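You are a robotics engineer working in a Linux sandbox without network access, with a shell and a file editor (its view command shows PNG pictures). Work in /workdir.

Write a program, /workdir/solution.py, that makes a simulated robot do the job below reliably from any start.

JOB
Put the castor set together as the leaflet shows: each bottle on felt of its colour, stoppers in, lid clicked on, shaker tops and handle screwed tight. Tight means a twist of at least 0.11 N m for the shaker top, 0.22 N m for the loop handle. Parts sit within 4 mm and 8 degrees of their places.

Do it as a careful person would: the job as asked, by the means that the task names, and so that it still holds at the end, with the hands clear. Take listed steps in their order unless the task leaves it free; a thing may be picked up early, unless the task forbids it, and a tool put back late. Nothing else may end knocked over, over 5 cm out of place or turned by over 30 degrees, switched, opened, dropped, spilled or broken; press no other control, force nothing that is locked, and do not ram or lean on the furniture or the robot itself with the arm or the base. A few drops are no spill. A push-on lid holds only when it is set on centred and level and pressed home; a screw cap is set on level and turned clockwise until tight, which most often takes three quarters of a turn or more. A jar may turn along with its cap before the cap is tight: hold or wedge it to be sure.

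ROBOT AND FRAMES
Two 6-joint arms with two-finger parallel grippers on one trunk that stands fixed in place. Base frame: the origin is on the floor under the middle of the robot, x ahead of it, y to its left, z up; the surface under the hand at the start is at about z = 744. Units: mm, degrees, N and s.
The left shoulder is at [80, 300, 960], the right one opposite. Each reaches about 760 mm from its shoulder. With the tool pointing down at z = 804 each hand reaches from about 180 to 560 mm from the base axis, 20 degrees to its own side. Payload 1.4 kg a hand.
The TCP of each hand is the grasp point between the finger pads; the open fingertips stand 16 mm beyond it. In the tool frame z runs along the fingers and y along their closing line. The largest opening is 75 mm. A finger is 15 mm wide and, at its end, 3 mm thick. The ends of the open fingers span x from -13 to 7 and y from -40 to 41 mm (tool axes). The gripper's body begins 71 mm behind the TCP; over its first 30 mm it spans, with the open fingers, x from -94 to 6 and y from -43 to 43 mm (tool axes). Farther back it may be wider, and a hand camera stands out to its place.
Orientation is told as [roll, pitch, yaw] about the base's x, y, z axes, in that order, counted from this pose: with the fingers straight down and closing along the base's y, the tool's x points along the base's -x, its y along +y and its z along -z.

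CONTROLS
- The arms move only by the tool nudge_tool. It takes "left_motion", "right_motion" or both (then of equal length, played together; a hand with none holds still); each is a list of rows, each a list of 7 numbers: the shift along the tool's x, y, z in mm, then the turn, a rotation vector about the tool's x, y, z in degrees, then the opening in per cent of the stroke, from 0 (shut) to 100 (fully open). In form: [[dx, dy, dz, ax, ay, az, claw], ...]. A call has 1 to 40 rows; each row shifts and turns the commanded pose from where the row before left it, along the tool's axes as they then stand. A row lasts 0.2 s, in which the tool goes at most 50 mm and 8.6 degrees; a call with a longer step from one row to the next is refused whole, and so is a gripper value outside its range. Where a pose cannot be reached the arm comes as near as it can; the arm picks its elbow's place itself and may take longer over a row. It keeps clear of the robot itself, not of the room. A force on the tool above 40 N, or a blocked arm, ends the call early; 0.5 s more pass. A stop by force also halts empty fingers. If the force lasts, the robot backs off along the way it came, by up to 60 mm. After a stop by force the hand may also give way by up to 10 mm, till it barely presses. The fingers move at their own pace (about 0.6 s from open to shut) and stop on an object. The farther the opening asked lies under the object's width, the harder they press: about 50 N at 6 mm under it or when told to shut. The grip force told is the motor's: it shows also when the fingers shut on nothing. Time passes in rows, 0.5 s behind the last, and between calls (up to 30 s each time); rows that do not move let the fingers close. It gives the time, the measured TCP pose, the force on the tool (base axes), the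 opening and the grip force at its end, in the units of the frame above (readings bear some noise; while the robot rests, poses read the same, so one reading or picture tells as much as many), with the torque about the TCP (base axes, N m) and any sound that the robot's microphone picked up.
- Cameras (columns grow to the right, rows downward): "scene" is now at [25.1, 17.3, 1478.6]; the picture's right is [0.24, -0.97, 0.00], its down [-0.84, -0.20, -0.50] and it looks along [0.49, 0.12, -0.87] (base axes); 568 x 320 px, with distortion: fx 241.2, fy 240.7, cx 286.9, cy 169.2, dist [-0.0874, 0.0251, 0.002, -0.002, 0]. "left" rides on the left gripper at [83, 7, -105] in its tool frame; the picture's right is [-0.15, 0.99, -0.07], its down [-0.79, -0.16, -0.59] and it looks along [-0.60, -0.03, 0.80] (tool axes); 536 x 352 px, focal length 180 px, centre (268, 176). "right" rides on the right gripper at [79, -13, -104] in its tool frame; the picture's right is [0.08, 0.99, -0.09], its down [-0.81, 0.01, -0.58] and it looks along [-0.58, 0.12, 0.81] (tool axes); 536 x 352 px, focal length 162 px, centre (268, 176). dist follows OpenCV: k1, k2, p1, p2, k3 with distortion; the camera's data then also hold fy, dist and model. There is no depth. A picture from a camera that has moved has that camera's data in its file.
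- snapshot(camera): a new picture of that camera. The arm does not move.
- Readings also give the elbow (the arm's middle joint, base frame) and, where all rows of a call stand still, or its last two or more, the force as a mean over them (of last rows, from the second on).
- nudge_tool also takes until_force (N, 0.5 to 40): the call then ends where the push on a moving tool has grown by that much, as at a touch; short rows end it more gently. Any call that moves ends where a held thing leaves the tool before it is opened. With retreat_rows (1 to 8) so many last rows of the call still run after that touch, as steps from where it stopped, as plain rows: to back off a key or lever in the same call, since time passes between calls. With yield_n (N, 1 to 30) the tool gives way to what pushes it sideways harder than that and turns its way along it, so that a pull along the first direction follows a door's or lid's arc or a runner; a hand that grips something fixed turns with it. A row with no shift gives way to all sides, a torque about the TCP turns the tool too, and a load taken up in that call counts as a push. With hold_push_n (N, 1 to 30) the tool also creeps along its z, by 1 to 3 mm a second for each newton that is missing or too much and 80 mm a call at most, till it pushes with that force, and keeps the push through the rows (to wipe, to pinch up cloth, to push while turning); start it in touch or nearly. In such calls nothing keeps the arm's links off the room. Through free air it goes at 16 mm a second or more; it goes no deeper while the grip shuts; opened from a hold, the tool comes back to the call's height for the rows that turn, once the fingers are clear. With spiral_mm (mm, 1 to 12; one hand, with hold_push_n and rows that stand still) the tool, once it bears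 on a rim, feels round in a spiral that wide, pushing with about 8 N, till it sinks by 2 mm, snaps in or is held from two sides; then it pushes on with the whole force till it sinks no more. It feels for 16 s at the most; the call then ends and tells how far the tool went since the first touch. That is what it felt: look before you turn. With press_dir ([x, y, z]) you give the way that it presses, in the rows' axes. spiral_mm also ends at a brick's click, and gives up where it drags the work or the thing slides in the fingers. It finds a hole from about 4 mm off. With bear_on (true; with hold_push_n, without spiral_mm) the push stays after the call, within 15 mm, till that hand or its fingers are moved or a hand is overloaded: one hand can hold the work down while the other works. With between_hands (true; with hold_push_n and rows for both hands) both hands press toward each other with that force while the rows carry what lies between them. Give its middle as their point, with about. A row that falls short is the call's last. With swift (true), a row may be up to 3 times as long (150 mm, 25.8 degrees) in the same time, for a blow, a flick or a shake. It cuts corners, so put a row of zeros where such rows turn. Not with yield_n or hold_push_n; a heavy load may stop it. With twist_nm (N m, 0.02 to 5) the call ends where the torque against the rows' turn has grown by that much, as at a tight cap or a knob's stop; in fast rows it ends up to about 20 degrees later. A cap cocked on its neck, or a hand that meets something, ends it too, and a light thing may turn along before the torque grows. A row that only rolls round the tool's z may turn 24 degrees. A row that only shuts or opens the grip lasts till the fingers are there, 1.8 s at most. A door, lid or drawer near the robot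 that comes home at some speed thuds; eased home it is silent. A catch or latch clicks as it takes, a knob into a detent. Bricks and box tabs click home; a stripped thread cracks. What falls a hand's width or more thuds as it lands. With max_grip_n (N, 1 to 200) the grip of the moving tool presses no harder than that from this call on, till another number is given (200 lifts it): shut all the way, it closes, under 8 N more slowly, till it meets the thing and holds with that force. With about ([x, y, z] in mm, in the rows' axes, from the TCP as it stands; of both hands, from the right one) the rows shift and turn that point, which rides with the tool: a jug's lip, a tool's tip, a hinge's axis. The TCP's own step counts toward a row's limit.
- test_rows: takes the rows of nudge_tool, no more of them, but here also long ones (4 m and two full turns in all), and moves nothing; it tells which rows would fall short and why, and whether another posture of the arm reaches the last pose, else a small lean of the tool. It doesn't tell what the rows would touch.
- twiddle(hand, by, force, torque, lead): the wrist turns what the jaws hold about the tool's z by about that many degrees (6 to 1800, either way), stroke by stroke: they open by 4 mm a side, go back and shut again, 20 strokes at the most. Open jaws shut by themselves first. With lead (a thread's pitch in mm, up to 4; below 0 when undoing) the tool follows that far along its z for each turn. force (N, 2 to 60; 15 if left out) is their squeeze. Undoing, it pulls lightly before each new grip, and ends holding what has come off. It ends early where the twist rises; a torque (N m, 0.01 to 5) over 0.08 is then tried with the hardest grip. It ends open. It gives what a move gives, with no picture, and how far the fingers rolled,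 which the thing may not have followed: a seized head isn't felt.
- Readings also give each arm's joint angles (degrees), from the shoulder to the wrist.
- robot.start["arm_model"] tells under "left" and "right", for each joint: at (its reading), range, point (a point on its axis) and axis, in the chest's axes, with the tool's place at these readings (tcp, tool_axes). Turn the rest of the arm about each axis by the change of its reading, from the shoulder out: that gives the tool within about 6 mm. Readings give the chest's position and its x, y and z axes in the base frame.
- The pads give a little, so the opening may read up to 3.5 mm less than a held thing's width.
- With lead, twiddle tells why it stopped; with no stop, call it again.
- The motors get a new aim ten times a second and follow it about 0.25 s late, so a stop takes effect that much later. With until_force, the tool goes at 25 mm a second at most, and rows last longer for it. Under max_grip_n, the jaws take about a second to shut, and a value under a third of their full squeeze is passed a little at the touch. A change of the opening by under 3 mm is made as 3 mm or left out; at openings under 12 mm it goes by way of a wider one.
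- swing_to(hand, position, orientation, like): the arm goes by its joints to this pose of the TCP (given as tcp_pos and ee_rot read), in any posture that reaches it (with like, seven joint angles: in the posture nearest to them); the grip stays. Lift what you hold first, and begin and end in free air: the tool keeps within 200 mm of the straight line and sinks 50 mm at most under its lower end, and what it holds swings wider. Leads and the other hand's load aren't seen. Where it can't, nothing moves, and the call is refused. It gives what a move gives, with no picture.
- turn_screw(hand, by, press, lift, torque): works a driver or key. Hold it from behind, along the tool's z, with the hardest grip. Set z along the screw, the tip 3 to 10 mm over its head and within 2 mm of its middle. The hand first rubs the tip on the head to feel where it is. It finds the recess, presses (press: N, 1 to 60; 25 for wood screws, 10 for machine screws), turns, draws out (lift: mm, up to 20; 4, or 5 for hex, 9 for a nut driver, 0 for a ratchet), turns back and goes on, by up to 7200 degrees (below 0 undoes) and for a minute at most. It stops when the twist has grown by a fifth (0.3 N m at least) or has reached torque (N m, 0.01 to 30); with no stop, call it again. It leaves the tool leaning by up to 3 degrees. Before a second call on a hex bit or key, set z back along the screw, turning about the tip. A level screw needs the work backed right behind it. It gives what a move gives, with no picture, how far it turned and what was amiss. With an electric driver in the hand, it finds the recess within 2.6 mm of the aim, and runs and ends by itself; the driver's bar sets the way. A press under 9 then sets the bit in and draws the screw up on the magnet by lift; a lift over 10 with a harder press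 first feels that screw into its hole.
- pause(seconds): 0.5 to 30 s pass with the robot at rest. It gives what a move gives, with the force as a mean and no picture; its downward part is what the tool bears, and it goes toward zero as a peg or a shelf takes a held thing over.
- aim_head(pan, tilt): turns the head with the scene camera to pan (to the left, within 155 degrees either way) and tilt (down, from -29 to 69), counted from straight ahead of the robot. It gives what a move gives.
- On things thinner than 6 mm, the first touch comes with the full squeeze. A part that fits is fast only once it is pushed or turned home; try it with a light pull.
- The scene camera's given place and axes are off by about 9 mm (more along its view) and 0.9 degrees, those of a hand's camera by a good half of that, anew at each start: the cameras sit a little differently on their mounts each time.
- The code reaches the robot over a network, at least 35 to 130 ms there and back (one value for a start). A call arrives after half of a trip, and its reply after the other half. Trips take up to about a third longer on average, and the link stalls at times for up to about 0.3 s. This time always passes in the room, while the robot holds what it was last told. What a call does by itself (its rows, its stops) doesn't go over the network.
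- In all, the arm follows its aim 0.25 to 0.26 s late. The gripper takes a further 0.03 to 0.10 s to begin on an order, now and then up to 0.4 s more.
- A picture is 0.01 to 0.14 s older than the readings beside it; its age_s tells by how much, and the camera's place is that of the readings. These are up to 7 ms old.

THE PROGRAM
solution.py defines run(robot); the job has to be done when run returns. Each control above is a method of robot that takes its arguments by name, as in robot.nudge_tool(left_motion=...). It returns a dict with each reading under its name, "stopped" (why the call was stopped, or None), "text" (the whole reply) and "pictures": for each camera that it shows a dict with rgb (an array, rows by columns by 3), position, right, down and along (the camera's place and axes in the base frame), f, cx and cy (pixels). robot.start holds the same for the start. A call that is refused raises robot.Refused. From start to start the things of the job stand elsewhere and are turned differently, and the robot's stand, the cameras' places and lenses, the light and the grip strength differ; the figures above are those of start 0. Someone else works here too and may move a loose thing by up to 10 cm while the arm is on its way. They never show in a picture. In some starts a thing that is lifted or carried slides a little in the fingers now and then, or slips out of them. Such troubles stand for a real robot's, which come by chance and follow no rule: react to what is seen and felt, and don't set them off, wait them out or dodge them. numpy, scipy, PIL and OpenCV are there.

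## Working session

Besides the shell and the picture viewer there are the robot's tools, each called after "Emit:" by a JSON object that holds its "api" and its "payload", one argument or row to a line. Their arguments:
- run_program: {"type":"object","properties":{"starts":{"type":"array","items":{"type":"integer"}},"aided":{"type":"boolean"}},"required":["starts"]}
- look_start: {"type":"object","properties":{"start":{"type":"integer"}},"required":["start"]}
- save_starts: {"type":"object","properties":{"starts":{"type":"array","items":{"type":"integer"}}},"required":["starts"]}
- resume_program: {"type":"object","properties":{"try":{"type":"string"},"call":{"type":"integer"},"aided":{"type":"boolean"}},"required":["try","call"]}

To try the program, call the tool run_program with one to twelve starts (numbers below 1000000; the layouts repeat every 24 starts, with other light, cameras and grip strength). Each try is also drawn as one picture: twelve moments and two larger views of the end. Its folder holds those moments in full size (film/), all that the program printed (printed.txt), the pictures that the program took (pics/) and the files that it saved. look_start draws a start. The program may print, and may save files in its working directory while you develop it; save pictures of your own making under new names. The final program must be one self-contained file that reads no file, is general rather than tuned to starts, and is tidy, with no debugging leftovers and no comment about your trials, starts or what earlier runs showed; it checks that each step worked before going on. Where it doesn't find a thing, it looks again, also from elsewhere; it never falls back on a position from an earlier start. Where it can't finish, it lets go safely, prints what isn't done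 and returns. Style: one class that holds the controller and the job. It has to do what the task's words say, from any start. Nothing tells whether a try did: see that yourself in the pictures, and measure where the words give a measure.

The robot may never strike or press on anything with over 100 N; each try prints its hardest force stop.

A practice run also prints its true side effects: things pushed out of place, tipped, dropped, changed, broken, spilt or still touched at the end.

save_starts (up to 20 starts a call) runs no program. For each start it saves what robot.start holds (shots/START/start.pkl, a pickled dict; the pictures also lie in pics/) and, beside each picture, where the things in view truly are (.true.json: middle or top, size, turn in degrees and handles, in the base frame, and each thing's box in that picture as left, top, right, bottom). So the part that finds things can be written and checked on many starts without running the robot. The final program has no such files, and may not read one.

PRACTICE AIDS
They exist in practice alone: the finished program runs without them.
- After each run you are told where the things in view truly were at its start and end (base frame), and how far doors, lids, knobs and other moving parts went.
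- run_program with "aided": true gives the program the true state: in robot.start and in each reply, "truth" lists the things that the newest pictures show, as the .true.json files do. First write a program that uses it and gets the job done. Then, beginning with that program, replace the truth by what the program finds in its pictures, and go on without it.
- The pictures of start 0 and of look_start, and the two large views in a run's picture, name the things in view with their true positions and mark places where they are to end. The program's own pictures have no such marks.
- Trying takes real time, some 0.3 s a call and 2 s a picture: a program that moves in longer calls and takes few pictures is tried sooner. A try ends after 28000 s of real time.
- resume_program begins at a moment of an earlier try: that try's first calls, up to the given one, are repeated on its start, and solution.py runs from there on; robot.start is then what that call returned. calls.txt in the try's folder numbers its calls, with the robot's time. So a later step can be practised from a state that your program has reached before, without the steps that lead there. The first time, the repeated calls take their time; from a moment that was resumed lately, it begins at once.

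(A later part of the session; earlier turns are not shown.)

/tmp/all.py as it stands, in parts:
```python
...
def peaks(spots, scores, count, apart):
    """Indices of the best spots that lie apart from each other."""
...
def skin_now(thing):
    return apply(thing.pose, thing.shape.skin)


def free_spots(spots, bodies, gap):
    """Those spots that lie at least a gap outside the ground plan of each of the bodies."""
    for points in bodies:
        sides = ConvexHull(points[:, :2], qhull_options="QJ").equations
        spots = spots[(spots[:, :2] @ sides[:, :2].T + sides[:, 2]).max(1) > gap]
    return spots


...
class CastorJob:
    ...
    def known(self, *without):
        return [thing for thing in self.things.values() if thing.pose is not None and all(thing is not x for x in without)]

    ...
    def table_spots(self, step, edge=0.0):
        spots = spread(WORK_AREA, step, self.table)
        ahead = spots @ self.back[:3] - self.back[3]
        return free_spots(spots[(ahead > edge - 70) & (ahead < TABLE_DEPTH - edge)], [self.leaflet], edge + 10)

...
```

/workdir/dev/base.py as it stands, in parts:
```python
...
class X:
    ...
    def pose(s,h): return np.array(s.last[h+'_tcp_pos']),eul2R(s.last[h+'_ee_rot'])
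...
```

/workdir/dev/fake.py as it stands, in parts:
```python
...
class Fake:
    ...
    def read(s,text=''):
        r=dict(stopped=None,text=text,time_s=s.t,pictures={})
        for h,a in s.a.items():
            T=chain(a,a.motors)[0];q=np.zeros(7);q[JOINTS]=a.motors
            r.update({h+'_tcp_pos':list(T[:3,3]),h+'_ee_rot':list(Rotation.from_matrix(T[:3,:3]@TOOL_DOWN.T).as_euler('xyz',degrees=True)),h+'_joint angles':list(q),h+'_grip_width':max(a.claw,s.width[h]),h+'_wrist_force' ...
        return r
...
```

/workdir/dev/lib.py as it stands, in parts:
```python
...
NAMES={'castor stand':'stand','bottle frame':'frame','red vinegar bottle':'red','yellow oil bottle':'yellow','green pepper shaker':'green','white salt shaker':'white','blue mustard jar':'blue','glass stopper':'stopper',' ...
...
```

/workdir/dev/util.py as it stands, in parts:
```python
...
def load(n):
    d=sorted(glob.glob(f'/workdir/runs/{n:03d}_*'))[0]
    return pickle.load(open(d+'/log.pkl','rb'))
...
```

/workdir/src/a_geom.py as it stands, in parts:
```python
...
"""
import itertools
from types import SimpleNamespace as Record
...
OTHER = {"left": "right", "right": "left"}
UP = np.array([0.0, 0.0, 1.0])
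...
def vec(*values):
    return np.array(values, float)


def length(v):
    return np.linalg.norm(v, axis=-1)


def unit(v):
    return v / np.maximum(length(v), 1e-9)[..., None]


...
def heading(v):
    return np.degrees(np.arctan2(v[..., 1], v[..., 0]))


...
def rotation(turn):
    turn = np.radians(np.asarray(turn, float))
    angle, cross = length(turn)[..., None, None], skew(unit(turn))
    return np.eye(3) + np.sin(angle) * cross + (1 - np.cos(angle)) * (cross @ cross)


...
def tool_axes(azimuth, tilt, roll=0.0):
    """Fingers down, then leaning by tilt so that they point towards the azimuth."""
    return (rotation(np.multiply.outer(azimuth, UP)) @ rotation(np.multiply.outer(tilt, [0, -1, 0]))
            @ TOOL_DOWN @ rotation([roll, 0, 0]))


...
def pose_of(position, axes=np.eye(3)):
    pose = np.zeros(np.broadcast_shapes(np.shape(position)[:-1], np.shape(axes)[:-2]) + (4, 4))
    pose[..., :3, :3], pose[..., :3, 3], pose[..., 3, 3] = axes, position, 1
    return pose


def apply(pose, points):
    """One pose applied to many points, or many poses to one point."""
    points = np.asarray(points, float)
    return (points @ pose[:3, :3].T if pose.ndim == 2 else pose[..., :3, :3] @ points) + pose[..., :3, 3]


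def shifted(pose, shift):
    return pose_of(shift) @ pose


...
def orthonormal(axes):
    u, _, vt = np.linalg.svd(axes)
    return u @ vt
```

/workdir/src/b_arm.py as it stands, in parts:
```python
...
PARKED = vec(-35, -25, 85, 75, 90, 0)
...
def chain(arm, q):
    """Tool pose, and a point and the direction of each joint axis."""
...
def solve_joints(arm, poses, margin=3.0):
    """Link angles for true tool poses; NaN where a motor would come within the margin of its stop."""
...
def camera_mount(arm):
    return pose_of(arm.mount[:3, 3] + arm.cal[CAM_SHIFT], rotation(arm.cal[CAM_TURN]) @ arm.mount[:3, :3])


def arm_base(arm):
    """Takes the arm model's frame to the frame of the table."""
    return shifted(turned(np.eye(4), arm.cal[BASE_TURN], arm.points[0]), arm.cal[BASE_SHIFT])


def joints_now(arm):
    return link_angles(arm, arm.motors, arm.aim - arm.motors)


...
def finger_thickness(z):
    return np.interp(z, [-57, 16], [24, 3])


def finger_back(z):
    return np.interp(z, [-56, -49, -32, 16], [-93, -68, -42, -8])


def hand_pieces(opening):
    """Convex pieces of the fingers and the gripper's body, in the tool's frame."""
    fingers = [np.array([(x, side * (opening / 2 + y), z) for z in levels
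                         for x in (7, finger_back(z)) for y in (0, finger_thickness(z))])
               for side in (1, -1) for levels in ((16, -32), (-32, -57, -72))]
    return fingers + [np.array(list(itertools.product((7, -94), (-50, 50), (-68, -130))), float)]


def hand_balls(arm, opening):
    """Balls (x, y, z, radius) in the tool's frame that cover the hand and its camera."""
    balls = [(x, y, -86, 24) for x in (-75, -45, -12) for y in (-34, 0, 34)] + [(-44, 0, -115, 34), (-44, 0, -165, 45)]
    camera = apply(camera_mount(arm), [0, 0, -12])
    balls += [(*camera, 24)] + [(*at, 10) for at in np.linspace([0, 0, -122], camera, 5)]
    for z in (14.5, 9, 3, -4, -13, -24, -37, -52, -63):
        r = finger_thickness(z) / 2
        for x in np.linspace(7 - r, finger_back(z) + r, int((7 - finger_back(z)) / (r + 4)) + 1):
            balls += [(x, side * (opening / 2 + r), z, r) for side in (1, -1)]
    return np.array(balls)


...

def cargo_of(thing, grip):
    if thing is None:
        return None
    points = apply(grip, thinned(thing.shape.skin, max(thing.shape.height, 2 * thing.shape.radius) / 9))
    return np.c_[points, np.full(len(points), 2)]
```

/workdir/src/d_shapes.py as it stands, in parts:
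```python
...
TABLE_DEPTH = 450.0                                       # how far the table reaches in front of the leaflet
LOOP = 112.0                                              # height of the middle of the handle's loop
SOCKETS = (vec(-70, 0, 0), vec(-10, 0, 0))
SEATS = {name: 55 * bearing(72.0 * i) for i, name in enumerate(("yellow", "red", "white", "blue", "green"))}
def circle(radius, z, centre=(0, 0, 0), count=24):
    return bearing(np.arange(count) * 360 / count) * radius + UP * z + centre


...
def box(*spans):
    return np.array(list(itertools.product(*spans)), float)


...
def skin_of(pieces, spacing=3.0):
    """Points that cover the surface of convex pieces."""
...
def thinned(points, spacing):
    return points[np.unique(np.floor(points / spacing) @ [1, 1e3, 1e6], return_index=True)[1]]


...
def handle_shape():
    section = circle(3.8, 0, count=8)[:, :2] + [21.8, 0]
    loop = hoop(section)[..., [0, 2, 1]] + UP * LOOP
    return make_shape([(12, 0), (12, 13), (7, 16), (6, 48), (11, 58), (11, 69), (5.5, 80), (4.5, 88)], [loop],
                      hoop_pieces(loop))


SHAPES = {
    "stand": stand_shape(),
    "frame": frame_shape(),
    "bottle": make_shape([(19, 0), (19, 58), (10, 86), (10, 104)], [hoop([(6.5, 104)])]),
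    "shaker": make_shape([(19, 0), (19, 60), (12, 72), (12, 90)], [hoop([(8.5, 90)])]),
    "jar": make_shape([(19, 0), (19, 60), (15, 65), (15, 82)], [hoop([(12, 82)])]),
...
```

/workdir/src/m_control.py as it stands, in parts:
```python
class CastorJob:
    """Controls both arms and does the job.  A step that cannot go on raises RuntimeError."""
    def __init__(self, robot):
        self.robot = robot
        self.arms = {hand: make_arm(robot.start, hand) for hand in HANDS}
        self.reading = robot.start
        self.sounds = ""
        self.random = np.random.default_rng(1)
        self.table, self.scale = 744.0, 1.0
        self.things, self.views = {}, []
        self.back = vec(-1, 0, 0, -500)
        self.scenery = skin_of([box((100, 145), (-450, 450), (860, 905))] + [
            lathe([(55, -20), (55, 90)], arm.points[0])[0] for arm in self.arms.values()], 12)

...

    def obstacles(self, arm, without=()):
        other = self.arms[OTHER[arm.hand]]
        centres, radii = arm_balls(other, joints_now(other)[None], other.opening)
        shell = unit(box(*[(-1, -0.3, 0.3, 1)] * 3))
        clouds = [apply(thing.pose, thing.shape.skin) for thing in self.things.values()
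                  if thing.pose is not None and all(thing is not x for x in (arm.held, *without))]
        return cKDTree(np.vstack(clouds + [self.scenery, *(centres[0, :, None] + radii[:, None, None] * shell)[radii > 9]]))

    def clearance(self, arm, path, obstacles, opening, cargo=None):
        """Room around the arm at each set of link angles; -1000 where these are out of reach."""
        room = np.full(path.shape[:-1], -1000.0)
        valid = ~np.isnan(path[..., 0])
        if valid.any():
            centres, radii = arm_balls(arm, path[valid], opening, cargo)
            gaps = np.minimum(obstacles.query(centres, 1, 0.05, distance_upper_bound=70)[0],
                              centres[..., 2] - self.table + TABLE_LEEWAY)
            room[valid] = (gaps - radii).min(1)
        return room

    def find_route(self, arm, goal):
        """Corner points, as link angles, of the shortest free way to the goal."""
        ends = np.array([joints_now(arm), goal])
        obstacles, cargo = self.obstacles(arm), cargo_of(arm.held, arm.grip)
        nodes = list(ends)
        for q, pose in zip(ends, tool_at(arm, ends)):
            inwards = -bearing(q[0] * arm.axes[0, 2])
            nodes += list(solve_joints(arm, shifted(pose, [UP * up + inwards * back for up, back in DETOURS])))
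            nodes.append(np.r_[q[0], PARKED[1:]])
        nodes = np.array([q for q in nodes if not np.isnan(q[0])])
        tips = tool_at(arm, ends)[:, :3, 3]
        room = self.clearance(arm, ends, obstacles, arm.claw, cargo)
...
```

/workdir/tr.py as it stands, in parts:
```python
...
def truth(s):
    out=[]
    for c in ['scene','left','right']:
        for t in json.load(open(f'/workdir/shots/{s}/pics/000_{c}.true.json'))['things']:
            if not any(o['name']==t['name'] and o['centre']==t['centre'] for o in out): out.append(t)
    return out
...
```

```bash
cd /workdir && cat dev/e12.py; cat dev/e11.py | head -40
```

```text
class Dev(CastorJob):
    def look(s,arm=None,tag=''):
        v=super().look(arm);v.tag=tag;v.poses={k:t.pose.copy() for k,t in s.things.items()};v.truth=s.robot.truth;LOG.append(v);return v
    def tr(s,t):
        c=[x for x in s.robot.truth if NAMES.get(x['name'])==t.name.rstrip('2')]
        if not c: return ''
        m=apply(t.pose,[0,0,t.shape.height/2]);x=min(c,key=lambda x:length(m-x['centre']));return f"est-true {m-x['centre']} tilt {x['tilt']} yaw {x['yaw']} {x['foot_top_z']}"
    def pick(s,a,t,P):
        w=GRIPS[t.kind][1]*s.scale;a.claw=w+18;s.park(s.arms[OTHER[a.hand]]);yaw=3*(t.kind in('frame','stand'))
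        s.travel(a,shifted(P,UP*45));vs=[s.look(a,'hover '+t.name)]
        c=[x for x in s.robot.truth if NAMES.get(x['name'])==t.name.rstrip('2')];x=min(c,key=lambda x:length(t.pose[:2,3]-x['centre'][:2]));d=np.r_[x['centre'][:2]-t.pose[:2,3],0]
        if length(d)>7: print(' MOVED',d);t.pose=shifted(t.pose,d);P=shifted(P,d);s.travel(a,shifted(P,UP*45));vs=[s.look(a,'hover '+t.name)]
        f=fit_shape(vs,t.shape,t.pose,[8,8,0,0,0,yaw]);t.pose=f.pose;P=shifted(P,f.step[:3]);0 and print(' hover fit',f.step,round(f.score,2),s.tr(t))
        s.glide(a,P);n=s.robot.n;e0=s.settle(a,P,tries=0);e=s.settle(a,P,within=1.5);0 and print(' at',e0,e,s.robot.n-n)
        vs=[s.look(a,'at '+t.name)];f=fit_shape(vs,t.shape,t.pose,[3,3,0,0,0,yaw]);t.pose=f.pose;print(' at fit',f.step,round(f.score,2))
        s.bear(a,still=0);T0=tool_now(a);s.set_claw(a,0);T=tool_now(a);print(' width',a.opening,w,'moved',T[:3,3]-T0[:3,3])
        assert abs(a.opening-w)<5
        g=inverse(T)@t.pose;c=apply(g,[0,0,GRIPS[t.kind][0]+8]);ax=unit(g[:3,2]);0 and print(' off',c,ax)
        a.grip=shifted(turned(g,turn_between(ax,unit(ax*[1,0,1])),c),[0,-c[1],0]);a.held=t
        expect_weight(a,dict(frame=3,bottle=1.3,shaker=1.2,jar=1.2,stand=7).get(t.kind,.3))
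        s.glide(a,shifted(P,UP*40));0 and print(' lift',a.lags,s.reading[a.hand+'_wrist_force'],a.opening);s.carried(a)
        v=s.look(a,'held '+t.name);f=fit_shape([v],t.shape,t.pose,[3,3,0]);0 and print(' held fit',f.step,round(f.score,2),s.tr(t))
    def level(s,a,P,foot,yaw=None):
        G=P@a.grip;P=turned(P,turn_between(unit(G[:3,2]),UP),G[:3,3])
        if yaw is not None: P=turned(P,UP*wrap(yaw-heading((P@a.grip)[:3,0]),72),G[:3,3])
        return shifted(P,foot-G[:3,3])
    def insert(s,a,t,P,base,seat,depth,force,yaw=False,guide=None):
        guide=guide or base
        goal=lambda:s.level(a,P,np.r_[apply(guide.pose,seat)[:2],apply(base.pose,seat)[2]],heading(base.pose[:3,0]) if yaw else None)
        depth*=s.scale;s.travel(a,shifted(goal(),UP*(depth+25)));s.carried(a);v=s.look(a,'over '+t.name)
        f=fit_shape([v],guide.shape,guide.pose,[4,4,0,0,0,3*(guide.kind in('stand','frame'))],[x for x in s.others(guide) if x.kind!='stand']);guide.pose=f.pose;print(' base fit',f.step,round(f.score,2),s.tr(guide))
        f=fit_shape([v],t.shape,t.pose,[3,3,0]);0 and print(' held fit',f.step,round(f.score,2),s.tr(t))
        G=goal();foot=(G@a.grip)[:3,3];rel=lambda:(s.carried(a)[:3,3]-foot,turn_between(UP,unit(t.pose[:3,2]))[:2])
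        for off in [(0,0,0),(1.5,0,0),(-1.5,0,0),(0,1.5,0),(0,-1.5,0)]:
            q=solve_joints(a,shifted(G,UP*depth+off),0);q[1]+=3/tool_jacobian(a,q)[2,1];H=tool_at(a,q)
            s.glide(a,shifted(H,UP*4),5);n=s.robot.n;e=s.settle(a,H,a.grip[:3,3],.6,fresh=True);print(' settled',e,s.robot.n-n);s.carried(a)
            v=s.look(a,'rim '+t.name);f=fit_shape([v],t.shape,t.pose,[3,3,0]);g=fit_shape([v],guide.shape,guide.pose,[3,3,0],[x for x in s.others(guide) if x.kind!='stand']);print('   held',f.step[:2],round(f.score,2),'guide',g.step[:2],round(g.score,2),s.tr(t))
            ok=s.dip(a,rel()[0][2]-depth+3.5);print(' dip',ok,rel(),depth,s.reading[a.hand+'_wrist_force'])
            if ok: break
            s.look(a,'stuck '+t.name)
        for i in range(7):
            z=rel()[0][2];s.glide(a,shifted(G,UP*max(z-12,-2)),4,free=False,still=0);print(' down',rel(),s.reading[a.hand+'_wrist_force'])
            if z-rel()[0][2]<1 or rel()[0][2]<1: break
        for F in force: s.bear(a,F);print(' press',F,rel(),s.reading[a.hand+'_wrist_force'])
    def release(s,a):
        t=a.held;s.carried(a);expect_weight(a,0);s.bear(a);s.set_claw(a,a.opening+12);a.held=None;s.glide(a,shifted(tool_now(a),UP*40))
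        v=s.look(a,'after '+t.name);f=fit_shape([v],t.shape,t.pose,[3,3,0,0,0,3*(t.kind in('frame','stand'))]);t.pose=f.pose;print(' after',f.step,round(f.score,2),s.tr(t))
    def carry(s,name,base,seat,depth,force,yaw=False,guide=None):
        t,base=s.things[name],s.things[base];t0=time.time();p=s.plan_carry(t,apply(base.pose,seat),depth+25)
        print(name,p.arm.hand,'cost %.1f'%p.cost,'tilt',np.degrees(np.arccos(-p.take[2,2])).round(),'az',heading(p.take[:3,1]).round()-90,heading(p.put[:3,1]).round()-90,'plan %.1f'%(time.time()-t0),'call',s.robot.n,s.reading['time_s'])
        s.pick(p.arm,t,p.take);s.insert(p.arm,t,p.put,base,seat,depth,force,yaw,guide and s.things[guide]);return p.arm
LOG=[]
def run(robot):
    try: main(robot)
    finally:
        for v in LOG: v.edges={}
        pickle.dump(LOG,open('log.pkl','wb'))

def main(robot):
    s=restore(Dev,robot,11,'cal');a=s.arms['left'];t=s.things['stand']
    for x in s.arms.values(): s.park(x)
    foot=t.pose[:3,3]+[-65,55,0];tk=grasp_poses('stand',t.pose[:3,3],s.scale);pu=grasp_poses('stand',foot,s.scale)
    s.pick(a,t,tk[2,9]);print(a.lags[12],s.tr(t),s.reading['left_wrist_force'])
    s.glide(a,shifted(pu[2,6],UP*20));s.carried(a);print(a.lags[12],s.tr(t))
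    s.glide(a,shifted(pu[2,6],UP*-2),3,free=False);s.release(a)
class Dev(CastorJob):
    def look(s,arm=None,tag=''):
        v=super().look(arm);v.tag=tag;v.poses={k:t.pose.copy() for k,t in s.things.items()};v.truth=s.robot.truth;LOG.append(v);return v
    def tr(s,t):
        c=[x for x in s.robot.truth if NAMES.get(x['name'])==t.name.rstrip('2')]
        if not c: return ''
        m=apply(t.pose,[0,0,t.shape.height/2]);x=min(c,key=lambda x:length(m-x['centre']));return f"est-true {m-x['centre']} tilt {x['tilt']} yaw {x['yaw']} {x['foot_top_z']}"
    def pick(s,a,t,P):
        w=GRIPS[t.kind][1]*s.scale;a.claw=w+18;s.park(s.arms[OTHER[a.hand]]);yaw=3*(t.kind in('frame','stand'))
        s.travel(a,shifted(P,UP*45));vs=[s.look(a,'hover '+t.name)]
        c=[x for x in s.robot.truth if NAMES.get(x['name'])==t.name.rstrip('2')];x=min(c,key=lambda x:length(t.pose[:2,3]-x['centre'][:2]));d=np.r_[x['centre'][:2]-t.pose[:2,3],0]
        if length(d)>7: print(' MOVED',d);t.pose=shifted(t.pose,d);P=shifted(P,d);s.travel(a,shifted(P,UP*45));vs=[s.look(a,'hover '+t.name)]
        f=fit_shape(vs,t.shape,t.pose,[8,8,0,0,0,yaw]);t.pose=f.pose;P=shifted(P,f.step[:3]);0 and print(' hover fit',f.step,round(f.score,2),s.tr(t))
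        s.glide(a,P);n=s.robot.n;e0=s.settle(a,P,tries=0);e=s.settle(a,P,within=1.5);0 and print(' at',e0,e,s.robot.n-n)
        vs=[s.look(a,'at '+t.name)];f=fit_shape(vs,t.shape,t.pose,[3,3,0,0,0,yaw]);t.pose=f.pose;print(' at fit',f.step,round(f.score,2))
        s.bear(a,still=0);T0=tool_now(a);s.set_claw(a,0);T=tool_now(a);print(' width',a.opening,w,'moved',T[:3,3]-T0[:3,3])
        assert abs(a.opening-w)<5
        g=inverse(T)@t.pose;c=apply(g,[0,0,GRIPS[t.kind][0]+8]);ax=unit(g[:3,2]);0 and print(' off',c,ax)
        a.grip=shifted(turned(g,turn_between(ax,unit(ax*[1,0,1])),c),[0,-c[1],0]);a.held=t
        expect_weight(a,dict(frame=3,bottle=1.3,shaker=1.2,jar=1.2,stand=7).get(t.kind,.3))
        s.glide(a,shifted(P,UP*40));0 and print(' lift',a.lags,s.reading[a.hand+'_wrist_force'],a.opening);s.carried(a)
        v=s.look(a,'held '+t.name);f=fit_shape([v],t.shape,t.pose,[3,3,0]);0 and print(' held fit',f.step,round(f.score,2),s.tr(t))
    def level(s,a,P,foot,yaw=None):
        G=P@a.grip;P=turned(P,turn_between(unit(G[:3,2]),UP),G[:3,3])
        if yaw is not None: P=turned(P,UP*wrap(yaw-heading((P@a.grip)[:3,0]),72),G[:3,3])
        return shifted(P,foot-G[:3,3])
    def insert(s,a,t,P,base,seat,depth,force,yaw=False,guide=None):
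        guide=guide or base
        goal=lambda:s.level(a,P,np.r_[apply(guide.pose,seat)[:2],apply(base.pose,seat)[2]],heading(base.pose[:3,0]) if yaw else None)
        depth*=s.scale;s.travel(a,shifted(goal(),UP*(depth+25)));s.carried(a);v=s.look(a,'over '+t.name)
        f=fit_shape([v],guide.shape,guide.pose,[4,4,0,0,0,3*(guide.kind in('stand','frame'))],[x for x in s.others(guide) if x.kind!='stand']);guide.pose=f.pose;print(' base fit',f.step,round(f.score,2),s.tr(guide))
        f=fit_shape([v],t.shape,t.pose,[3,3,0]);0 and print(' held fit',f.step,round(f.score,2),s.tr(t))
        G=goal();foot=(G@a.grip)[:3,3];rel=lambda:(s.carried(a)[:3,3]-foot,turn_between(UP,unit(t.pose[:3,2]))[:2])
        for off in [(0,0,0),(1.5,0,0),(-1.5,0,0),(0,1.5,0),(0,-1.5,0)]:
            q=solve_joints(a,shifted(G,UP*depth+off),0);q[1]+=3/tool_jacobian(a,q)[2,1];H=tool_at(a,q)
            s.glide(a,shifted(H,UP*4),5);n=s.robot.n;e=s.settle(a,H,a.grip[:3,3],.6,fresh=True);print(' settled',e,s.robot.n-n);s.carried(a)
            v=s.look(a,'rim '+t.name);f=fit_shape([v],t.shape,t.pose,[3,3,0]);g=fit_shape([v],guide.shape,guide.pose,[3,3,0],[x for x in s.others(guide) if x.kind!='stand']);print('   held',f.step[:2],round(f.score,2),'guide',g.step[:2],round(g.score,2),s.tr(t))
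            ok=s.dip(a,rel()[0][2]-depth+3.5);print(' dip',ok,rel(),depth,s.reading[a.hand+'_wrist_force'])
            if ok: break
            s.look(a,'stuck '+t.name)
```

```bash
cd /workdir && cat > src/g_parts.py <<'E'
# ---------------------------------------------------------------- how the parts are handled

PAD = vec(-2, 0, 9)                                       # middle of the finger pads' ends, in the tool's frame
HOVER = pose_of([0, 0, -45])                              # where the hand comes from and goes to
LIFT = 25.0
ROUND = 24                                                # a round part is tried in so many turns
PARTS = {"stand": "stand", "frame": "frame", "holder": "holder", "yellow bottle": "bottle", "red bottle": "bottle",
         "blue jar": "jar", "white shaker": "shaker", "green shaker": "shaker", "handle": "handle", "lid": "lid",
         "top 1": "top", "top 2": "top", "stopper 1": "stopper", "stopper 2": "stopper"}
# What goes on what, in the leaflet's order.
STEPS = {"frame": "stand", "yellow bottle": "frame", "red bottle": "frame", "blue jar": "frame",
         "white shaker": "frame", "green shaker": "frame", "stopper 1": "yellow bottle", "stopper 2": "red bottle",
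         "top 1": "white shaker", "top 2": "green shaker", "lid": "blue jar", "handle": "frame"}
# Kinds that look alike are searched for together; the larger come first.
LOOKALIKES = [("frame",), ("holder",), ("bottle", "shaker", "jar"), ("handle",), ("lid", "top", "stopper")]
# symmetry: like turns about its axis; least_score: edge agreement that counts as seen; weight in N;
# tips: the fingertips' height over its foot; width: its width there; seat: its foot's height over the foot of
# what it goes on; depth: how far it goes in to get there; press: the force (N) that sets it on.
WAYS = {kind: Record(**dict(zip("symmetry least_score weight tips width seat depth press".split(), values)))
        for kind, values in {
            "stand": (1, 0.25, 11.0, 50, 8, 0, 0, 0),
            "holder": (1, 0.3, 0, 0, 0, 0, 0, 0),
            "frame": (5, 0.22, 3.5, 14, 24, 45.5, 38, 4),
            "bottle": (ROUND, 0.15, 1.1, 87, 20, -29.5, 38, 4),
            "shaker": (ROUND, 0.18, 1.1, 73, 24, -29.5, 38, 4),
            "jar": (ROUND, 0.18, 1.1, 66, 30, -29.5, 38, 4),
            "stopper": (ROUND, 0.16, 0.3, 23, 22, 88.5, 15.5, 16),
            "top": (ROUND, 0.3, 0.3, 3.5, 31, 85.3, 4.7, 8),
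            "lid": (ROUND, 0.3, 0.3, 3.5, 38, 71.5, 10.5, 22),
            "handle": (2, 0.28, 1.0, 53, 22, 32.5, 5, 6)}.items()}


def rigid(pose):
    return pose_of(pose[:3, 3], orthonormal(pose[:3, :3]))


def upright(pose):
    return unit(pose[:3, 2])[2] > 0.8


def middle_of(kind, pose):
    return apply(pose, UP * SHAPES[kind].height / 2)


def spins(angles):
    return pose_of(np.zeros(3), rotation(np.multiply.outer(angles, UP)))


def lying_pose(kind):
    """How a part of scale 1 lies on its side at the origin."""
    shape = SHAPES[kind]
    height, radius, tilt = (LOOP, 9.3, 91.7) if kind == "handle" else (shape.height / 2, shape.radius, 90)
    return pose_of(UP * radius, rotation([tilt, 0, 0])) @ pose_of(-UP * height)


def grips_about(tips, tilts, azimuths):
    """Tool poses about an upright axis, by tilt and azimuth, whose fingertips reach down to a height."""
    tilt, azimuth = box(tilts, azimuths).T
    axes = tool_axes(azimuth, tilt)
    return pose_of((tips + np.abs(axes[:, 2]) @ [8, 0, 7])[:, None] * UP - axes @ PAD, axes)


@functools.lru_cache(None)
def grip_sites(kind, scale):
    """The places by which a part can be carried: its width there, and the tool poses in the part's frame."""
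    way, tilts = WAYS[kind], np.arange(-60.0, 131, 10)
    azimuths = np.linspace(0, 360 / way.symmetry, round(ROUND / way.symmetry), endpoint=False)
    sites = [(way.width * scale, grips_about(way.tips * scale, tilts, azimuths))]
    if kind == "handle":                                  # by its bulb, or by its loop as if that were a flat ring
        ring = pose_of(UP * LOOP * scale, rotation([-90, 0, 0]))
        sites = [(sites[0][0], sites[0][1] @ pose_of([0, 0, -3])),
                 (LOOP_WIDTH * scale, ring @ grips_about(-4.5, tilts[4:-6], np.arange(0.0, 360, 15)))]
    skin, free = cKDTree(SHAPES[kind].skin * scale), []
    for width, poses in sites:
        balls = gripper_balls(width + 12)
        gaps = [[(skin.query(apply(pose, balls[:, :3] + back * HOVER[:3, 3]))[0] - balls[:, 3]).min()
                 for back in (0, 0.3, 0.6)] for pose in poses]
        free.append((width, poses[np.min(gaps, 1) > 2.5]))
    return free


E
cat > src/p_plan.py <<'E'
    # ------------------------------------------------------------ choosing grips

    def rate_poses(self, arm, poses, opening, rise, obstacles):
        """The cost of each tool pose, with the hand's way to it and a rise from it; infinite where that fails."""
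        paths = solve_joints(arm, np.array([poses, poses @ pose_of(HOVER[:3, 3] / 2), poses @ HOVER,
                                            shifted(poses, UP * rise)]), 5)
        paths[:, np.isnan(paths).any((0, -1))] = np.nan
        fingers = np.vstack(hand_pieces(opening)[:2])
        paths[:, (poses[..., 2, :3] @ fingers.T).min(-1) + poses[..., 2, 3] < self.table + 0.5] = np.nan
        room = self.clearance(arm, paths, obstacles, opening).min(0)
        spare = np.minimum(paths - arm.cal[:6] - arm.limits[:, 0], arm.limits[:, 1] - paths + arm.cal[:6]).min((0, -1))
        tilt, roll = np.degrees([np.arctan2(-poses[..., 2, 0], -poses[..., 2, 2]), poses[..., 2, 1]])
        cost = (40 / np.clip(room, 1, 16) + 20 / np.minimum(spare, 25) + np.abs(paths[0, ..., 5]) / 120
                + ((tilt - 8) / 35) ** 2 + (roll / 12) ** 2)
        return np.where(room > 2, cost, np.inf)

    def rate_grips(self, thing, pose, rise, symmetry, obstacles):
        """For each arm and each grip, the cost and the tool's pose of holding a part where a pose has it."""
        choices, frames = [], rigid(pose) @ spins(np.arange(symmetry) * 360 / symmetry)
        for (hand, arm), (width, grips) in itertools.product(self.arms.items(), grip_sites(thing.kind, self.scale)):
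            poses = frames[:, None] @ grips
            cost = self.rate_poses(arm, poses, width + 14, rise, obstacles[hand])
            choices += [Record(arm=arm, width=width, tool=poses[best, i], cost=cost[best, i])
                        for i, best in enumerate(cost.argmin(0))]
        return choices

    def resting_poses(self, thing):
        """Poses on free parts of the table, handy for the arms, in which a part can be set down."""
        lying = not upright(thing.pose) or thing.kind == "handle"
        size = max(thing.shape.radius, lying * thing.shape.height / 2) * self.scale
        spots = free_spots(self.table_spots(15, size), map(skin_now, self.known(thing)), size + 20)
        gaps = cKDTree(np.vstack([skin_now(x)[:, :2] for x in self.known(thing)])).query(spots[:, :2])[0] - size
        far = np.array([length(spots[:, :2] - arm.points[0, :2]) for arm in self.arms.values()])
        poses = [] if thing.kind == "handle" else [np.eye(4)]
        poses += list(spins(np.arange(0.0, 360, 45)) @ lying_pose(thing.kind)) * lying
        poses = [np.diag([self.scale] * 3 + [1]) @ shifted(p, -middle_of(thing.kind, p) * [1, 1, 0]) for p in poses]
        chosen = {i for reach in (*far, far.max(0))
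                  for i in peaks(spots, 2 * np.minimum(gaps, 70) - np.abs(reach - 380), 2, 70)}
        return [shifted(pose, spots[i]) for i in sorted(chosen) for pose in poses]

    def plan_carry(self, thing, goal):
        """The first leg of the best way to bring a part to its goal: take, put and the part's pose then.

        Where no grip serves both ends well, the part is set down on the way and taken anew.
        """
        way, obstacles = WAYS[thing.kind], {hand: self.obstacles(arm, thing) for hand, arm in self.arms.items()}
        stops = [thing.pose, goal]
        choices = [self.rate_grips(thing, thing.pose, LIFT, way.symmetry, obstacles),
                   self.rate_grips(thing, goal, way.depth + LIFT, ROUND if thing.kind == "handle" else way.symmetry, obstacles)]
        if min(take.cost + 2 * put.cost for take, put in zip(*choices)) > 2 * min(put.cost for put in choices[1]) + 12:
            stops += self.resting_poses(thing)
            choices += [self.rate_grips(thing, pose, LIFT, way.symmetry, obstacles) for pose in stops[2:]]
        costs = np.array([[choice.cost for choice in row] for row in choices])
        costs[1] *= 2
        legs = np.array([(row + costs).min(1) for row in costs]) + 3
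        stop = dijkstra(legs, indices=1, return_predecessors=True)[1][0]
        if stop < 0:
            raise RuntimeError("no grip brings the %s to its place" % thing.name)
        grip = (costs[0] + costs[stop]).argmin()
        return choices[0][grip], choices[stop][grip], stops[stop]

    def plan_stroke(self, thing):
        """The grip from which a screwed part can best be turned clockwise, and by how much."""
        step, tilts, plans = 7.5, np.arange(0.0, 91, 10), []
        turns = np.arange(0, 360, step)
        if thing.kind == "handle":                        # by the loop's faces or across it
            tips, widths = LOOP * self.scale - 8, {0: LOOP_WIRE, 90: LOOP_WIDTH, 180: LOOP_WIRE, 270: LOOP_WIDTH}
        else:
            tips, widths = WAYS[thing.kind].tips * self.scale, dict.fromkeys(turns, WAYS[thing.kind].width)
        frame = pose_of(thing.pose[:3, 3], rotation(UP * heading(thing.pose[:3, 0])))
        poses = (frame @ grips_about(tips, tilts, -turns)).reshape(len(tilts), -1, 4, 4)
        for arm, width in itertools.product(self.arms.values(), set(widths.values())):
            costs = self.rate_poses(arm, poses, width * self.scale + 14, 0, self.obstacles(arm, thing))
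            for i, j in zip(*np.nonzero(costs < np.inf)):
                if widths.get(turns[j]) == width:
                    merit = turns / (np.maximum.accumulate(np.roll(costs[i], -j)) + 6)
                    plans.append(Record(arm=arm, width=width * self.scale, tool=poses[i, j],
                                        turn=turns[merit.argmax()], merit=merit.max()))
        if not any(plan.turn for plan in plans):
            raise RuntimeError("no grip turns the %s" % thing.name)
        return max(plans, key=lambda plan: plan.merit)

    def goal_of(self, thing):
        """The pose in which a part is set on what it goes on."""
        base = self.things[STEPS[thing.name]].pose
        seat = SEATS.get(thing.name.split()[0], 0) + UP * WAYS[thing.kind].seat
        return pose_of(apply(base, seat), rotation(UP * heading(base[:3, 0])) * self.scale)

E
rm src/p_hand.py
python3 - <<'E'
def sub(p,*pairs):
    s=open(p).read()
    for a,b in pairs:
        assert a in s,a
        s=s.replace(a,b)
    open(p,'w').write(s)
open('/workdir/dev/ed.py','w').write('''def sub(p,*pairs):
    p='/workdir/src/'+p if '/' not in p else p
    s=open(p).read()
    for a,b in zip(pairs[::2],pairs[1::2]):
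        assert a in s,a
        s=s.replace(a,b)
    open(p,'w').write(s)
''')
sub('/workdir/src/a_geom.py',("import itertools","import functools\nimport itertools"))
sub('/workdir/src/d_shapes.py',("LOOP = 112.0                                              # height of the middle of the handle's loop","LOOP, LOOP_WIDTH, LOOP_WIRE = 112.0, 51.2, 7.6            # the handle's loop: height of its middle, and size"),("circle(3.8, 0, count=8)[:, :2] + [21.8, 0]","circle(LOOP_WIRE / 2, 0, count=8)[:, :2] + [(LOOP_WIDTH - LOOP_WIRE) / 2, 0]"))
s=open('/workdir/src/b_arm.py').read()
a=s.index('def hand_balls');b=s.index('def cargo_of')
s=s[:a]+'''def gripper_balls(opening):
    """Balls (x, y, z, radius) in the tool's frame that cover the gripper."""
    balls = [(x, y, -86, 24) for x in (-75, -45, -12) for y in (-34, 0, 34)] + [(-44, 0, -115, 34), (-44, 0, -165, 45)]
    for z in (14.5, 9, 3, -4, -13, -24, -37, -52, -63):
        r = finger_thickness(z) / 2
        for x in np.linspace(7 - r, finger_back(z) + r, int((7 - finger_back(z)) / (r + 4)) + 1):
            balls += [(x, side * (opening / 2 + r), z, r) for side in (1, -1)]
    return np.array(balls)


def arm_balls(arm, path, opening, cargo=()):
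    """Centres (for each set of link angles) and radii of the balls that cover forearm, hand, camera and cargo."""
    tool, points, _ = chain(arm, path)
    camera = apply(camera_mount(arm), [0, 0, -12])
    bracket = np.c_[np.linspace([0, 0, -122], camera, 5), [10, 10, 10, 10, 24]]
    balls = np.vstack([gripper_balls(opening), bracket, *cargo])
    centres = balls[:, :3] @ np.swapaxes(tool[:, :3, :3], 1, 2) + tool[:, None, :3, 3]
    links = np.array([[0, 0, 1], [0, 1, 0], [0.3, 0.7, 0], [0.6, 0.4, 0], [1, 0, 0]]) @ points[:, 2:5]
    return apply(arm_base(arm), np.concatenate([centres, links], 1)), np.r_[balls[:, 3], np.full(5, 52)]


def cargo_of(arm):
    if arm.held is None:
        return ()
    shape = arm.held.shape
    points = apply(arm.grip, thinned(shape.skin, max(shape.height, 2 * shape.radius) / 9))
    return np.c_[points, np.full(len(points), 2)]


'''
open('/workdir/src/b_arm.py','w').write(s)
sub('/workdir/src/m_control.py',('''    def obstacles(self, arm, without=()):
        other = self.arms[OTHER[arm.hand]]
        centres, radii = arm_balls(other, joints_now(other)[None], other.opening)
        shell = unit(box(*[(-1, -0.3, 0.3, 1)] * 3))
        clouds = [apply(thing.pose, thing.shape.skin) for thing in self.things.values()
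                  if thing.pose is not None and all(thing is not x for x in (arm.held, *without))]
''','''    def obstacles(self, arm, *without):
        """All that an arm could touch; the other arm gives way to it unless that holds something."""
        other = self.arms[OTHER[arm.hand]]
        centres, radii = arm_balls(other, (joints_now(other) if other.held else PARKED)[None], other.opening)
        shell = unit(box(*[(-1, -0.3, 0.3, 1)] * 3))
        clouds = [skin_now(thing) for thing in self.known(arm.held, *without)]
'''),("opening, cargo=None):","opening, cargo=()):"),("cargo_of(arm.held, arm.grip)","cargo_of(arm)"),
("self.things, self.views = {}, []","self.things = {name: Record(name=name, kind=kind, shape=SHAPES[kind], pose=None, done=False)\n                       for name, kind in PARTS.items()}\n        self.views = []"))
E
cat > dev/scene.py <<'E'
from fake import *
def scene(k):
    s=CastorJob(Fake(k));T=truth(k);st=T[0];s.scale=st['size'][0]/180;s.table=st['foot_top_z'][0]
    if os.path.exists(f'/workdir/dev/sv/d{k}.pkl'):
        d=pickle.load(open(f'/workdir/dev/sv/d{k}.pkl','rb'));s.leaflet,s.back,s.scenery=d['leaflet'],d['back'],d['scenery']
    else:
        d=None;foot=vec(max(760,st['centre'][0]+230),st['centre'][1],s.table);s.leaflet=foot+box((-230,230),(-10,315),(-4,0))@np.array([[0,1,0],[.4,0,.92],[-.92,0,.4]]);s.back=vec(-1,0,0,30-foot[0]);s.scenery=np.vstack([s.scenery,skin_of([s.leaflet],5)])
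    for t in T:
        n=NAMES.get(t['name']);c=[x for x in s.things.values() if x.name.split()[0]==n and x.pose is None]
        if not c: continue
        x=c[0];x.pose=pose_of([*t['centre'][:2],t['foot_top_z'][0]],rotation(UP*(t['yaw']+dict(stand=54,frame=-18).get(n,0)))*s.scale)
        if n=='handle':
            R=rotation(UP*t['yaw'])@rotation([t['tilt'],0,0])*s.scale;x.pose=pose_of(t['centre']-R@UP*69,R)
            if d: x.pose=shifted(d['things']['handle'].pose,t['centre']-apply(d['things']['handle'].pose,UP*69))
    return s
def tilt(P): return round(np.degrees(np.arctan2(-P[2,0],-P[2,2])))
E
cat > dev/a34.py <<'E'
from scene import *
for k in map(int,sys.argv[2:]):
    s=scene(k);t0=time.time();out=[];st=s.things['stand'];d=min((a.points[0]-st.pose[:3,3])*[1,1,0] for a in [min(s.arms.values(),key=lambda a:length((a.points[0]-st.pose[:3,3])[:2]))])
    st.pose=shifted(st.pose,unit(d)*np.clip(length(d)-470,0,float(sys.argv[1])))
    for n in STEPS:
        t=s.things[n];g=s.goal_of(t);o=n[0]+':'
        try:
            for i in range(4):
                if t.pose is None: o+='?';break
                a,b,p=s.plan_carry(t,g);o+='%s%d%s'%(a.arm.hand[0],tilt(a.tool),'!%d'%a.cost if a.cost>12 else '')+('/%d'%tilt(b.tool) if n=='handle' else '');t.pose=p
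                if p is g: o+='(%d)'%b.cost if b.cost>8 else '';break
                o+='>'
        except RuntimeError: o+='FAIL'
        t.pose=g
        if t.kind in('top','handle'):
          try:
            for i in range(1+2*(n=='handle')):
                p=s.plan_stroke(t);o+='[%s%d %d]'%(p.arm.hand[0],tilt(p.tool),p.turn);t.pose=t.pose@spins(-p.turn)
          except RuntimeError: o+='[FAIL]'
        out.append(o)
    print(k,round(length(d)),*[o for o in out if len(o)>5 or o[-2] in '456'],round(time.time()-t0))
E
cd dev && export OPENBLAS_NUM_THREADS=1 && (python3 a34.py 0 $(seq 0 11) > /tmp/o1 2>&1 & python3 a34.py 0 $(seq 12 23) >/tmp/o2 2>&1; wait; cat /tmp/o1 /tmp/o2)
```

```text
0 443 s:r50 s:r40 t:l20[l30 150] t:l10[l10 217] h:l-32!16/60[r70 75][l40 75][l40 90] 18
1 599 f:r40 y:l50 r:l50 b:l40 g:r50 s:l50 s:r40 t:l30[r50 127] t:r40[r60 75] l:l40 h:FAIL[r70 67][r60 82][r60 90] 13
2 432 r:l40 s:l40 t:l40[l10 210] t:l20[l10 217] h:r1/8>l-32/60[r60 67][r60 90][r60 90] 26
3 468 y:l40 t:l10[l10 210] t:l30[l10 210] h:FAIL[l40 120][l40 90][l40 90] 17
4 492 t:l20[l10 210] t:l30[r10 210] h:r10/18>r-32/60[r50 60][r50 90][r50 90] 33
5 572 r:l40 w:l40 s:r40 t:l40[l50 75] t:l20[l30 135] h:r10/31>r-32/60[r70 67][r70 90][r70 90] 20
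6 524 s:r50 t:l20[l30 142] t:l20[l30 142] h:r-8/80[l40 112][r70 120][r60 82] 23
7 443 f:r40 w:l40 s:r40 s:r40 t:l20[l30 150] t:l10[l10 217] h:l28/28>r-32/60[r70 75][r70 90][r70 90] 25
8 496 r:r40 w:l40 s:r40 t:l30[r30 112] t:l20[r10 195] h:r42/-50[r50 75][r40 82][r40 90] 30
9 517 r:l40 w:l40 s:FAIL s:r50!14 t:l20[l30 150] t:l20[l40 142] h:r-32/60[r70 67][r60 82][r60 90] 22
10 348 s:l50 t:l10[l10 202] t:l10[l10 202] h:r-22/70[l0 202][l0 180][l0 180] 24
11 446 t:l30[l10 202] t:l20[r10 187] h:r-22/70[r40 90][r40 90][r40 90] 32
12 495 y:l40 r:l50 w:r50 s:r40 t:l20[l40 135] t:l30[r10 210] h:r18/19>r-32/60[r40 75][r40 90][r40 90] 27
13 463 s:r40 t:l30[l10 210] t:r20[l10 217] h:r30/38>r-32/60[l40 142][r50 97][r50 90] 31
14 365 b:l40 t:l10[l10 202] t:l30[l10 210] h:r-5/-21>r-32/60[l20 142][l10 105][l10 180] 21
15 527 s:r50 t:l20[l40 142] t:l20[l30 150] l:l50 h:r-20/70[l40 97][r60 112][r60 90] 15
16 381 f:r40 s:r40 t:l10[l10 202] t:l10[l10 202] h:l42/-50[l20 112][l20 97][l20 90] 24
17 465 s:r40 t:l20[l10 210] t:r20[l10 210] h:r-14/90(8)[l40 135][r50 97][r50 90] 25
18 492 y:l40 g:l60 t:l20[l30 142] t:l30[r10 210] h:r-22/70[r40 75][r40 90][r40 90] 26
19 485 y:r40 s:r40 t:l10[l10 217] t:r20[l30 142] h:r32/-60(8)[r50 67][r50 90][r50 90] 24
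20 456 f:r40 y:l50 r:l40 w:l40 s:r50 t:l30[r10 202] t:FAIL[r10 210] h:r49/-50[r40 90][r40 90][r40 90] 28
21 417 y:r40 t:r10[r10 210] t:r10[r10 202] h:r-32/60[r30 82][r30 90][r30 90] 17
22 437 s:l50 t:l10[l10 202] t:l20[l30 150] h:l49!15/-50[l30 120][l40 97][l40 90] 19
23 346 s:r40 t:l10[l10 202] t:l10[l0 210] h:r-36/60[l20 90][l20 90][l20 90] 15
```

```bash
cd /workdir && sed -n '/^def main/,$p' dev/e11.py; grep -v '^ *\(at\|base\|held\)' runs/018_start0/printed.txt | tail -32 | cut -c1-220
```

```text
def main(robot):
    s=restore(Dev,robot,17,'top');a=s.arms['left'];st=s.things['stand']
    t=s.things['top'];b=s.things['white'];foot=apply(b.pose,UP*80);pu=grasp_poses('top',foot,s.scale);i=3;hi,lo=15,2
    c=s.carried(a)[:3,3].copy();span=15*(hi-lo)
    def tru():
        x=[min([x for x in s.robot.truth if x['name']==n],key=lambda x:length(c-x['centre'])) for n in('shaker top','white salt shaker')];return [(y['yaw'],y['tilt'],y['foot_top_z'][0]) for y in x]
    F=8;spun=0
    for k in range(14):
        P=tool_now(a);P=shifted(P,(c-apply(P,PAD))*[1,1,0]) if k else P;tight=False
        st=195 if k<5 else 15
        for an in range(0,span,st):
            P=shifted(P,UP*(tool_now(a)[2,3]-P[2,3]));y0=tru() if k else None
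            s.follow(a,solve_joints(a,turned(P,-UP*(an+np.arange(5,st+1,5))[:,None],c),-3),1,F,False)
            w=-np.r_[s.reading['left_wrist_force'],s.reading['left_wrist_torque']];N=tool_now(a);Gl=turned(P,-UP*(an+st),c)
            sp=k and abs(wrap(tru()[1][0]-y0[1][0]))>.3*st
            if an==0 or sp or spun: print(k,an+st,F,'F',w[:3],'tz %.2f'%w[5],'off',apply(N,PAD)-apply(Gl,PAD),'z %.1f'%apply(N,PAD)[2],a.opening,tru(),'lag6 %.2f'%(a.aim-a.motors)[5])
            if sp:
                spun+=1
                if spun%3==0: F+=4
            if w[5]<-.6 or a.opening<20 or F>30: tight=True;break
        if tight: break
        s.bear(a);a.held=None;expect_weight(a,0);s.set_claw(a,48);P=shifted(pu[i,hi],np.r_[c[:2],apply(N,PAD)[2]]-apply(pu[i,hi],PAD))
        s.follow(a,solve_joints(a,turned(P,-UP*(span*(1-eased(span/7)))[:,None],c),-3));print(' back',s.settle(a,P),tru());s.bear(a,0,0);s.set_claw(a,0)
        if k==4: save(s,'turned')
    s.bear(a);a.held=None;s.set_claw(a,48);s.glide(a,shifted(tool_now(a),UP*50));s.look(a,'end');save(s,'end');print([x for x in s.robot.truth if 'top' in x['name']])
 back [-0.6  0.9  0.7  0.  -0.  -0.1] [(-148.0, 0, 851.0), (-30.0, 0, 761.0)]
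2 195 8 F [ 5.6 -1.  -6.6] tz -0.06 off [-0.7  1.5 -1.4] z 862.6 32.5 [(17.0, 0, 850.0), (-34.0, 0, 761.0)] lag6 -1.58
 back [-0.   0.3 -0.2 -0.2 -0.2 -0. ] [(17.0, 0, 850.0), (-34.0, 0, 761.0)]
3 195 8 F [ 3.8 -1.1 -7.1] tz -0.10 off [ 0.1  0.9 -1.7] z 862.0 33.2 [(-178.0, 0, 849.0), (-38.0, 0, 761.0)] lag6 -1.71
 back [ 0.2 -0.2 -0.9 -0.3 -0.1 -0.1] [(-178.0, 0, 849.0), (-38.0, 0, 761.0)]
4 195 8 F [ 5.2 -1.8 -6.3] tz -0.06 off [-0.3  0.2 -1.5] z 861.8 32.5 [(-13.0, 0, 848.0), (-40.0, 0, 761.0)] lag6 -1.53
 back [-0.7 -0.1 -0.8 -0.1 -0.3 -0. ] [(-13.0, 0, 848.0), (-40.0, 0, 761.0)]
CHECKPOINT turned call 357 t 630.3
5 15 8 F [-3.8  2.6 -6.4] tz -0.09 off [ 0.9 -0.1 -0.3] z 862.2 33.2 [(-28.0, 0, 848.0), (-41.0, 0, 761.0)] lag6 -1.69
5 150 8 F [ 3.6 -0.2 -7.3] tz -0.17 off [-0.2 -0.9 -0.1] z 861.5 33.2 [(-162.0, 0, 847.0), (-58.0, 0, 761.0)] lag6 -2.31
5 165 8 F [ 4.1 -1.2 -6.5] tz -0.23 off [ 0.1 -1.3 -0. ] z 861.5 33.2 [(-177.0, 0, 847.0), (-72.0, 0, 761.0)] lag6 -2.47
5 180 8 F [ 4.8 -2.6 -6.5] tz -0.21 off [ 0.4 -0.1 -0.4] z 861.2 33.2 [(168.0, 0, 847.0), (-87.0, 0, 761.0)] lag6 -2.25
5 195 12 F [  5.4  -0.4 -11. ] tz -0.21 off [-0.3 -0.4 -0. ] z 861.3 33.2 [(153.0, 0, 847.0), (-99.0, 0, 761.0)] lag6 -2.89
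 back [ 0.6  0.5  0.5 -0.2 -0.4  0.3] [(153.0, 0, 847.0), (-99.0, 0, 761.0)]
6 15 12 F [ -4.2   3.2 -10.3] tz -0.21 off [ 0.3 -1.9  0.7] z 861.4 32.5 [(139.0, 0, 847.0), (-113.0, 0, 761.0)] lag6 -2.36
6 30 12 F [-4.2  3.2 -9.9] tz -0.23 off [-0.1 -2.2  0. ] z 861.5 32.5 [(124.0, 0, 847.0), (-120.0, 0, 761.0)] lag6 -2.84
6 45 16 F [ -3.6   2.9 -14.2] tz -0.28 off [ 1.4 -1.4  0.1] z 861.6 32.5 [(109.0, 0, 847.0), (-135.0, 0, 761.0)] lag6 -2.78
6 60 16 F [ -2.8   1.3 -10.6] tz -0.22 off [ 0.8 -1.6  0.1] z 861.7 32.5 [(94.0, 0, 847.0), (-150.0, 0, 761.0)] lag6 -2.84
6 75 16 F [ -3.9   2.1 -12.3] tz -0.25 off [ 1.9 -2.3  0.1] z 861.7 32.5 [(79.0, 0, 847.0), (-165.0, 0, 761.0)] lag6 -2.63
6 90 20 F [ -4.3   1.  -16.6] tz -0.34 off [ 1.1 -2.2 -0.3] z 861.3 32.5 [(65.0, 0, 847.0), (-180.0, 0, 761.0)] lag6 -3.08
6 105 20 F [  2.5  -0.5 -19.1] tz -0.41 off [ 3.5 -3.   1.8] z 863.1 32.5 [(50.0, 0, 847.0), (166.0, 0, 761.0)] lag6 -3.62
6 120 20 F [  3.1  -0.1 -19. ] tz -0.32 off [ 2.8 -2.6  0.2] z 863.2 32.5 [(35.0, 0, 847.0), (150.0, 0, 761.0)] lag6 -2.97
6 135 24 F [  2.    1.1 -22.6] tz -0.40 off [ 2.5 -2.8 -0.8] z 862.3 32.5 [(20.0, 0, 847.0), (136.0, 0, 761.0)] lag6 -3.45
6 150 24 F [  2.    0.5 -23.1] tz -0.39 off [ 2.4 -2.6 -0. ] z 862.3 32.5 [(5.0, 0, 847.0), (121.0, 0, 761.0)] lag6 -3.65
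6 165 24 F [  2.1   0.6 -22.4] tz -0.45 off [ 2.8 -1.9  0.3] z 862.5 32.5 [(-10.0, 0, 847.0), (105.0, 0, 761.0)] lag6 -3.32
6 180 28 F [  3.1   1.1 -25.7] tz -0.43 off [-0.7 -0.5 -5.3] z 857.2 32.5 [(-25.0, 0, 847.0), (90.0, 0, 761.0)] lag6 -3.38
6 195 28 F [  3.6  -1.  -27. ] tz -0.43 off [-1.6 -0.5 -0.1] z 857.1 32.5 [(-40.0, 0, 847.0), (76.0, 0, 761.0)] lag6 -3.76
 back [ 0.1  0.3 -0.4 -0.   0.   0.4] [(-41.0, 0, 847.0), (75.0, 0, 761.0)]
7 15 28 F [ -3.    2.1 -23.2] tz -0.34 off [ 0.1 -0.4 -2.6] z 854.8 32.5 [(-45.0, 0, 847.0), (71.0, 0, 761.0)] lag6 -3.55
7 30 28 F [ -1.9   0.7 -23.7] tz -0.38 off [ 0.3 -0.5  0.5] z 855.2 32.5 [(-59.0, 0, 847.0), (57.0, 0, 761.0)] lag6 -3.81
CHECKPOINT end call 403 t 705.4
[{'name': 'glass stopper', 'centre': [642.0, -122.0, 767.0], 'size': [24.0, 23.0, 47.0], 'yaw': 47.0, 'tilt': 0, 'foot_top_z': [744.0, 791.0]}, {'name': 'glass stopper', 'centre': [503.0, -217.0, 767.0], 'size': [24.0, 2
```

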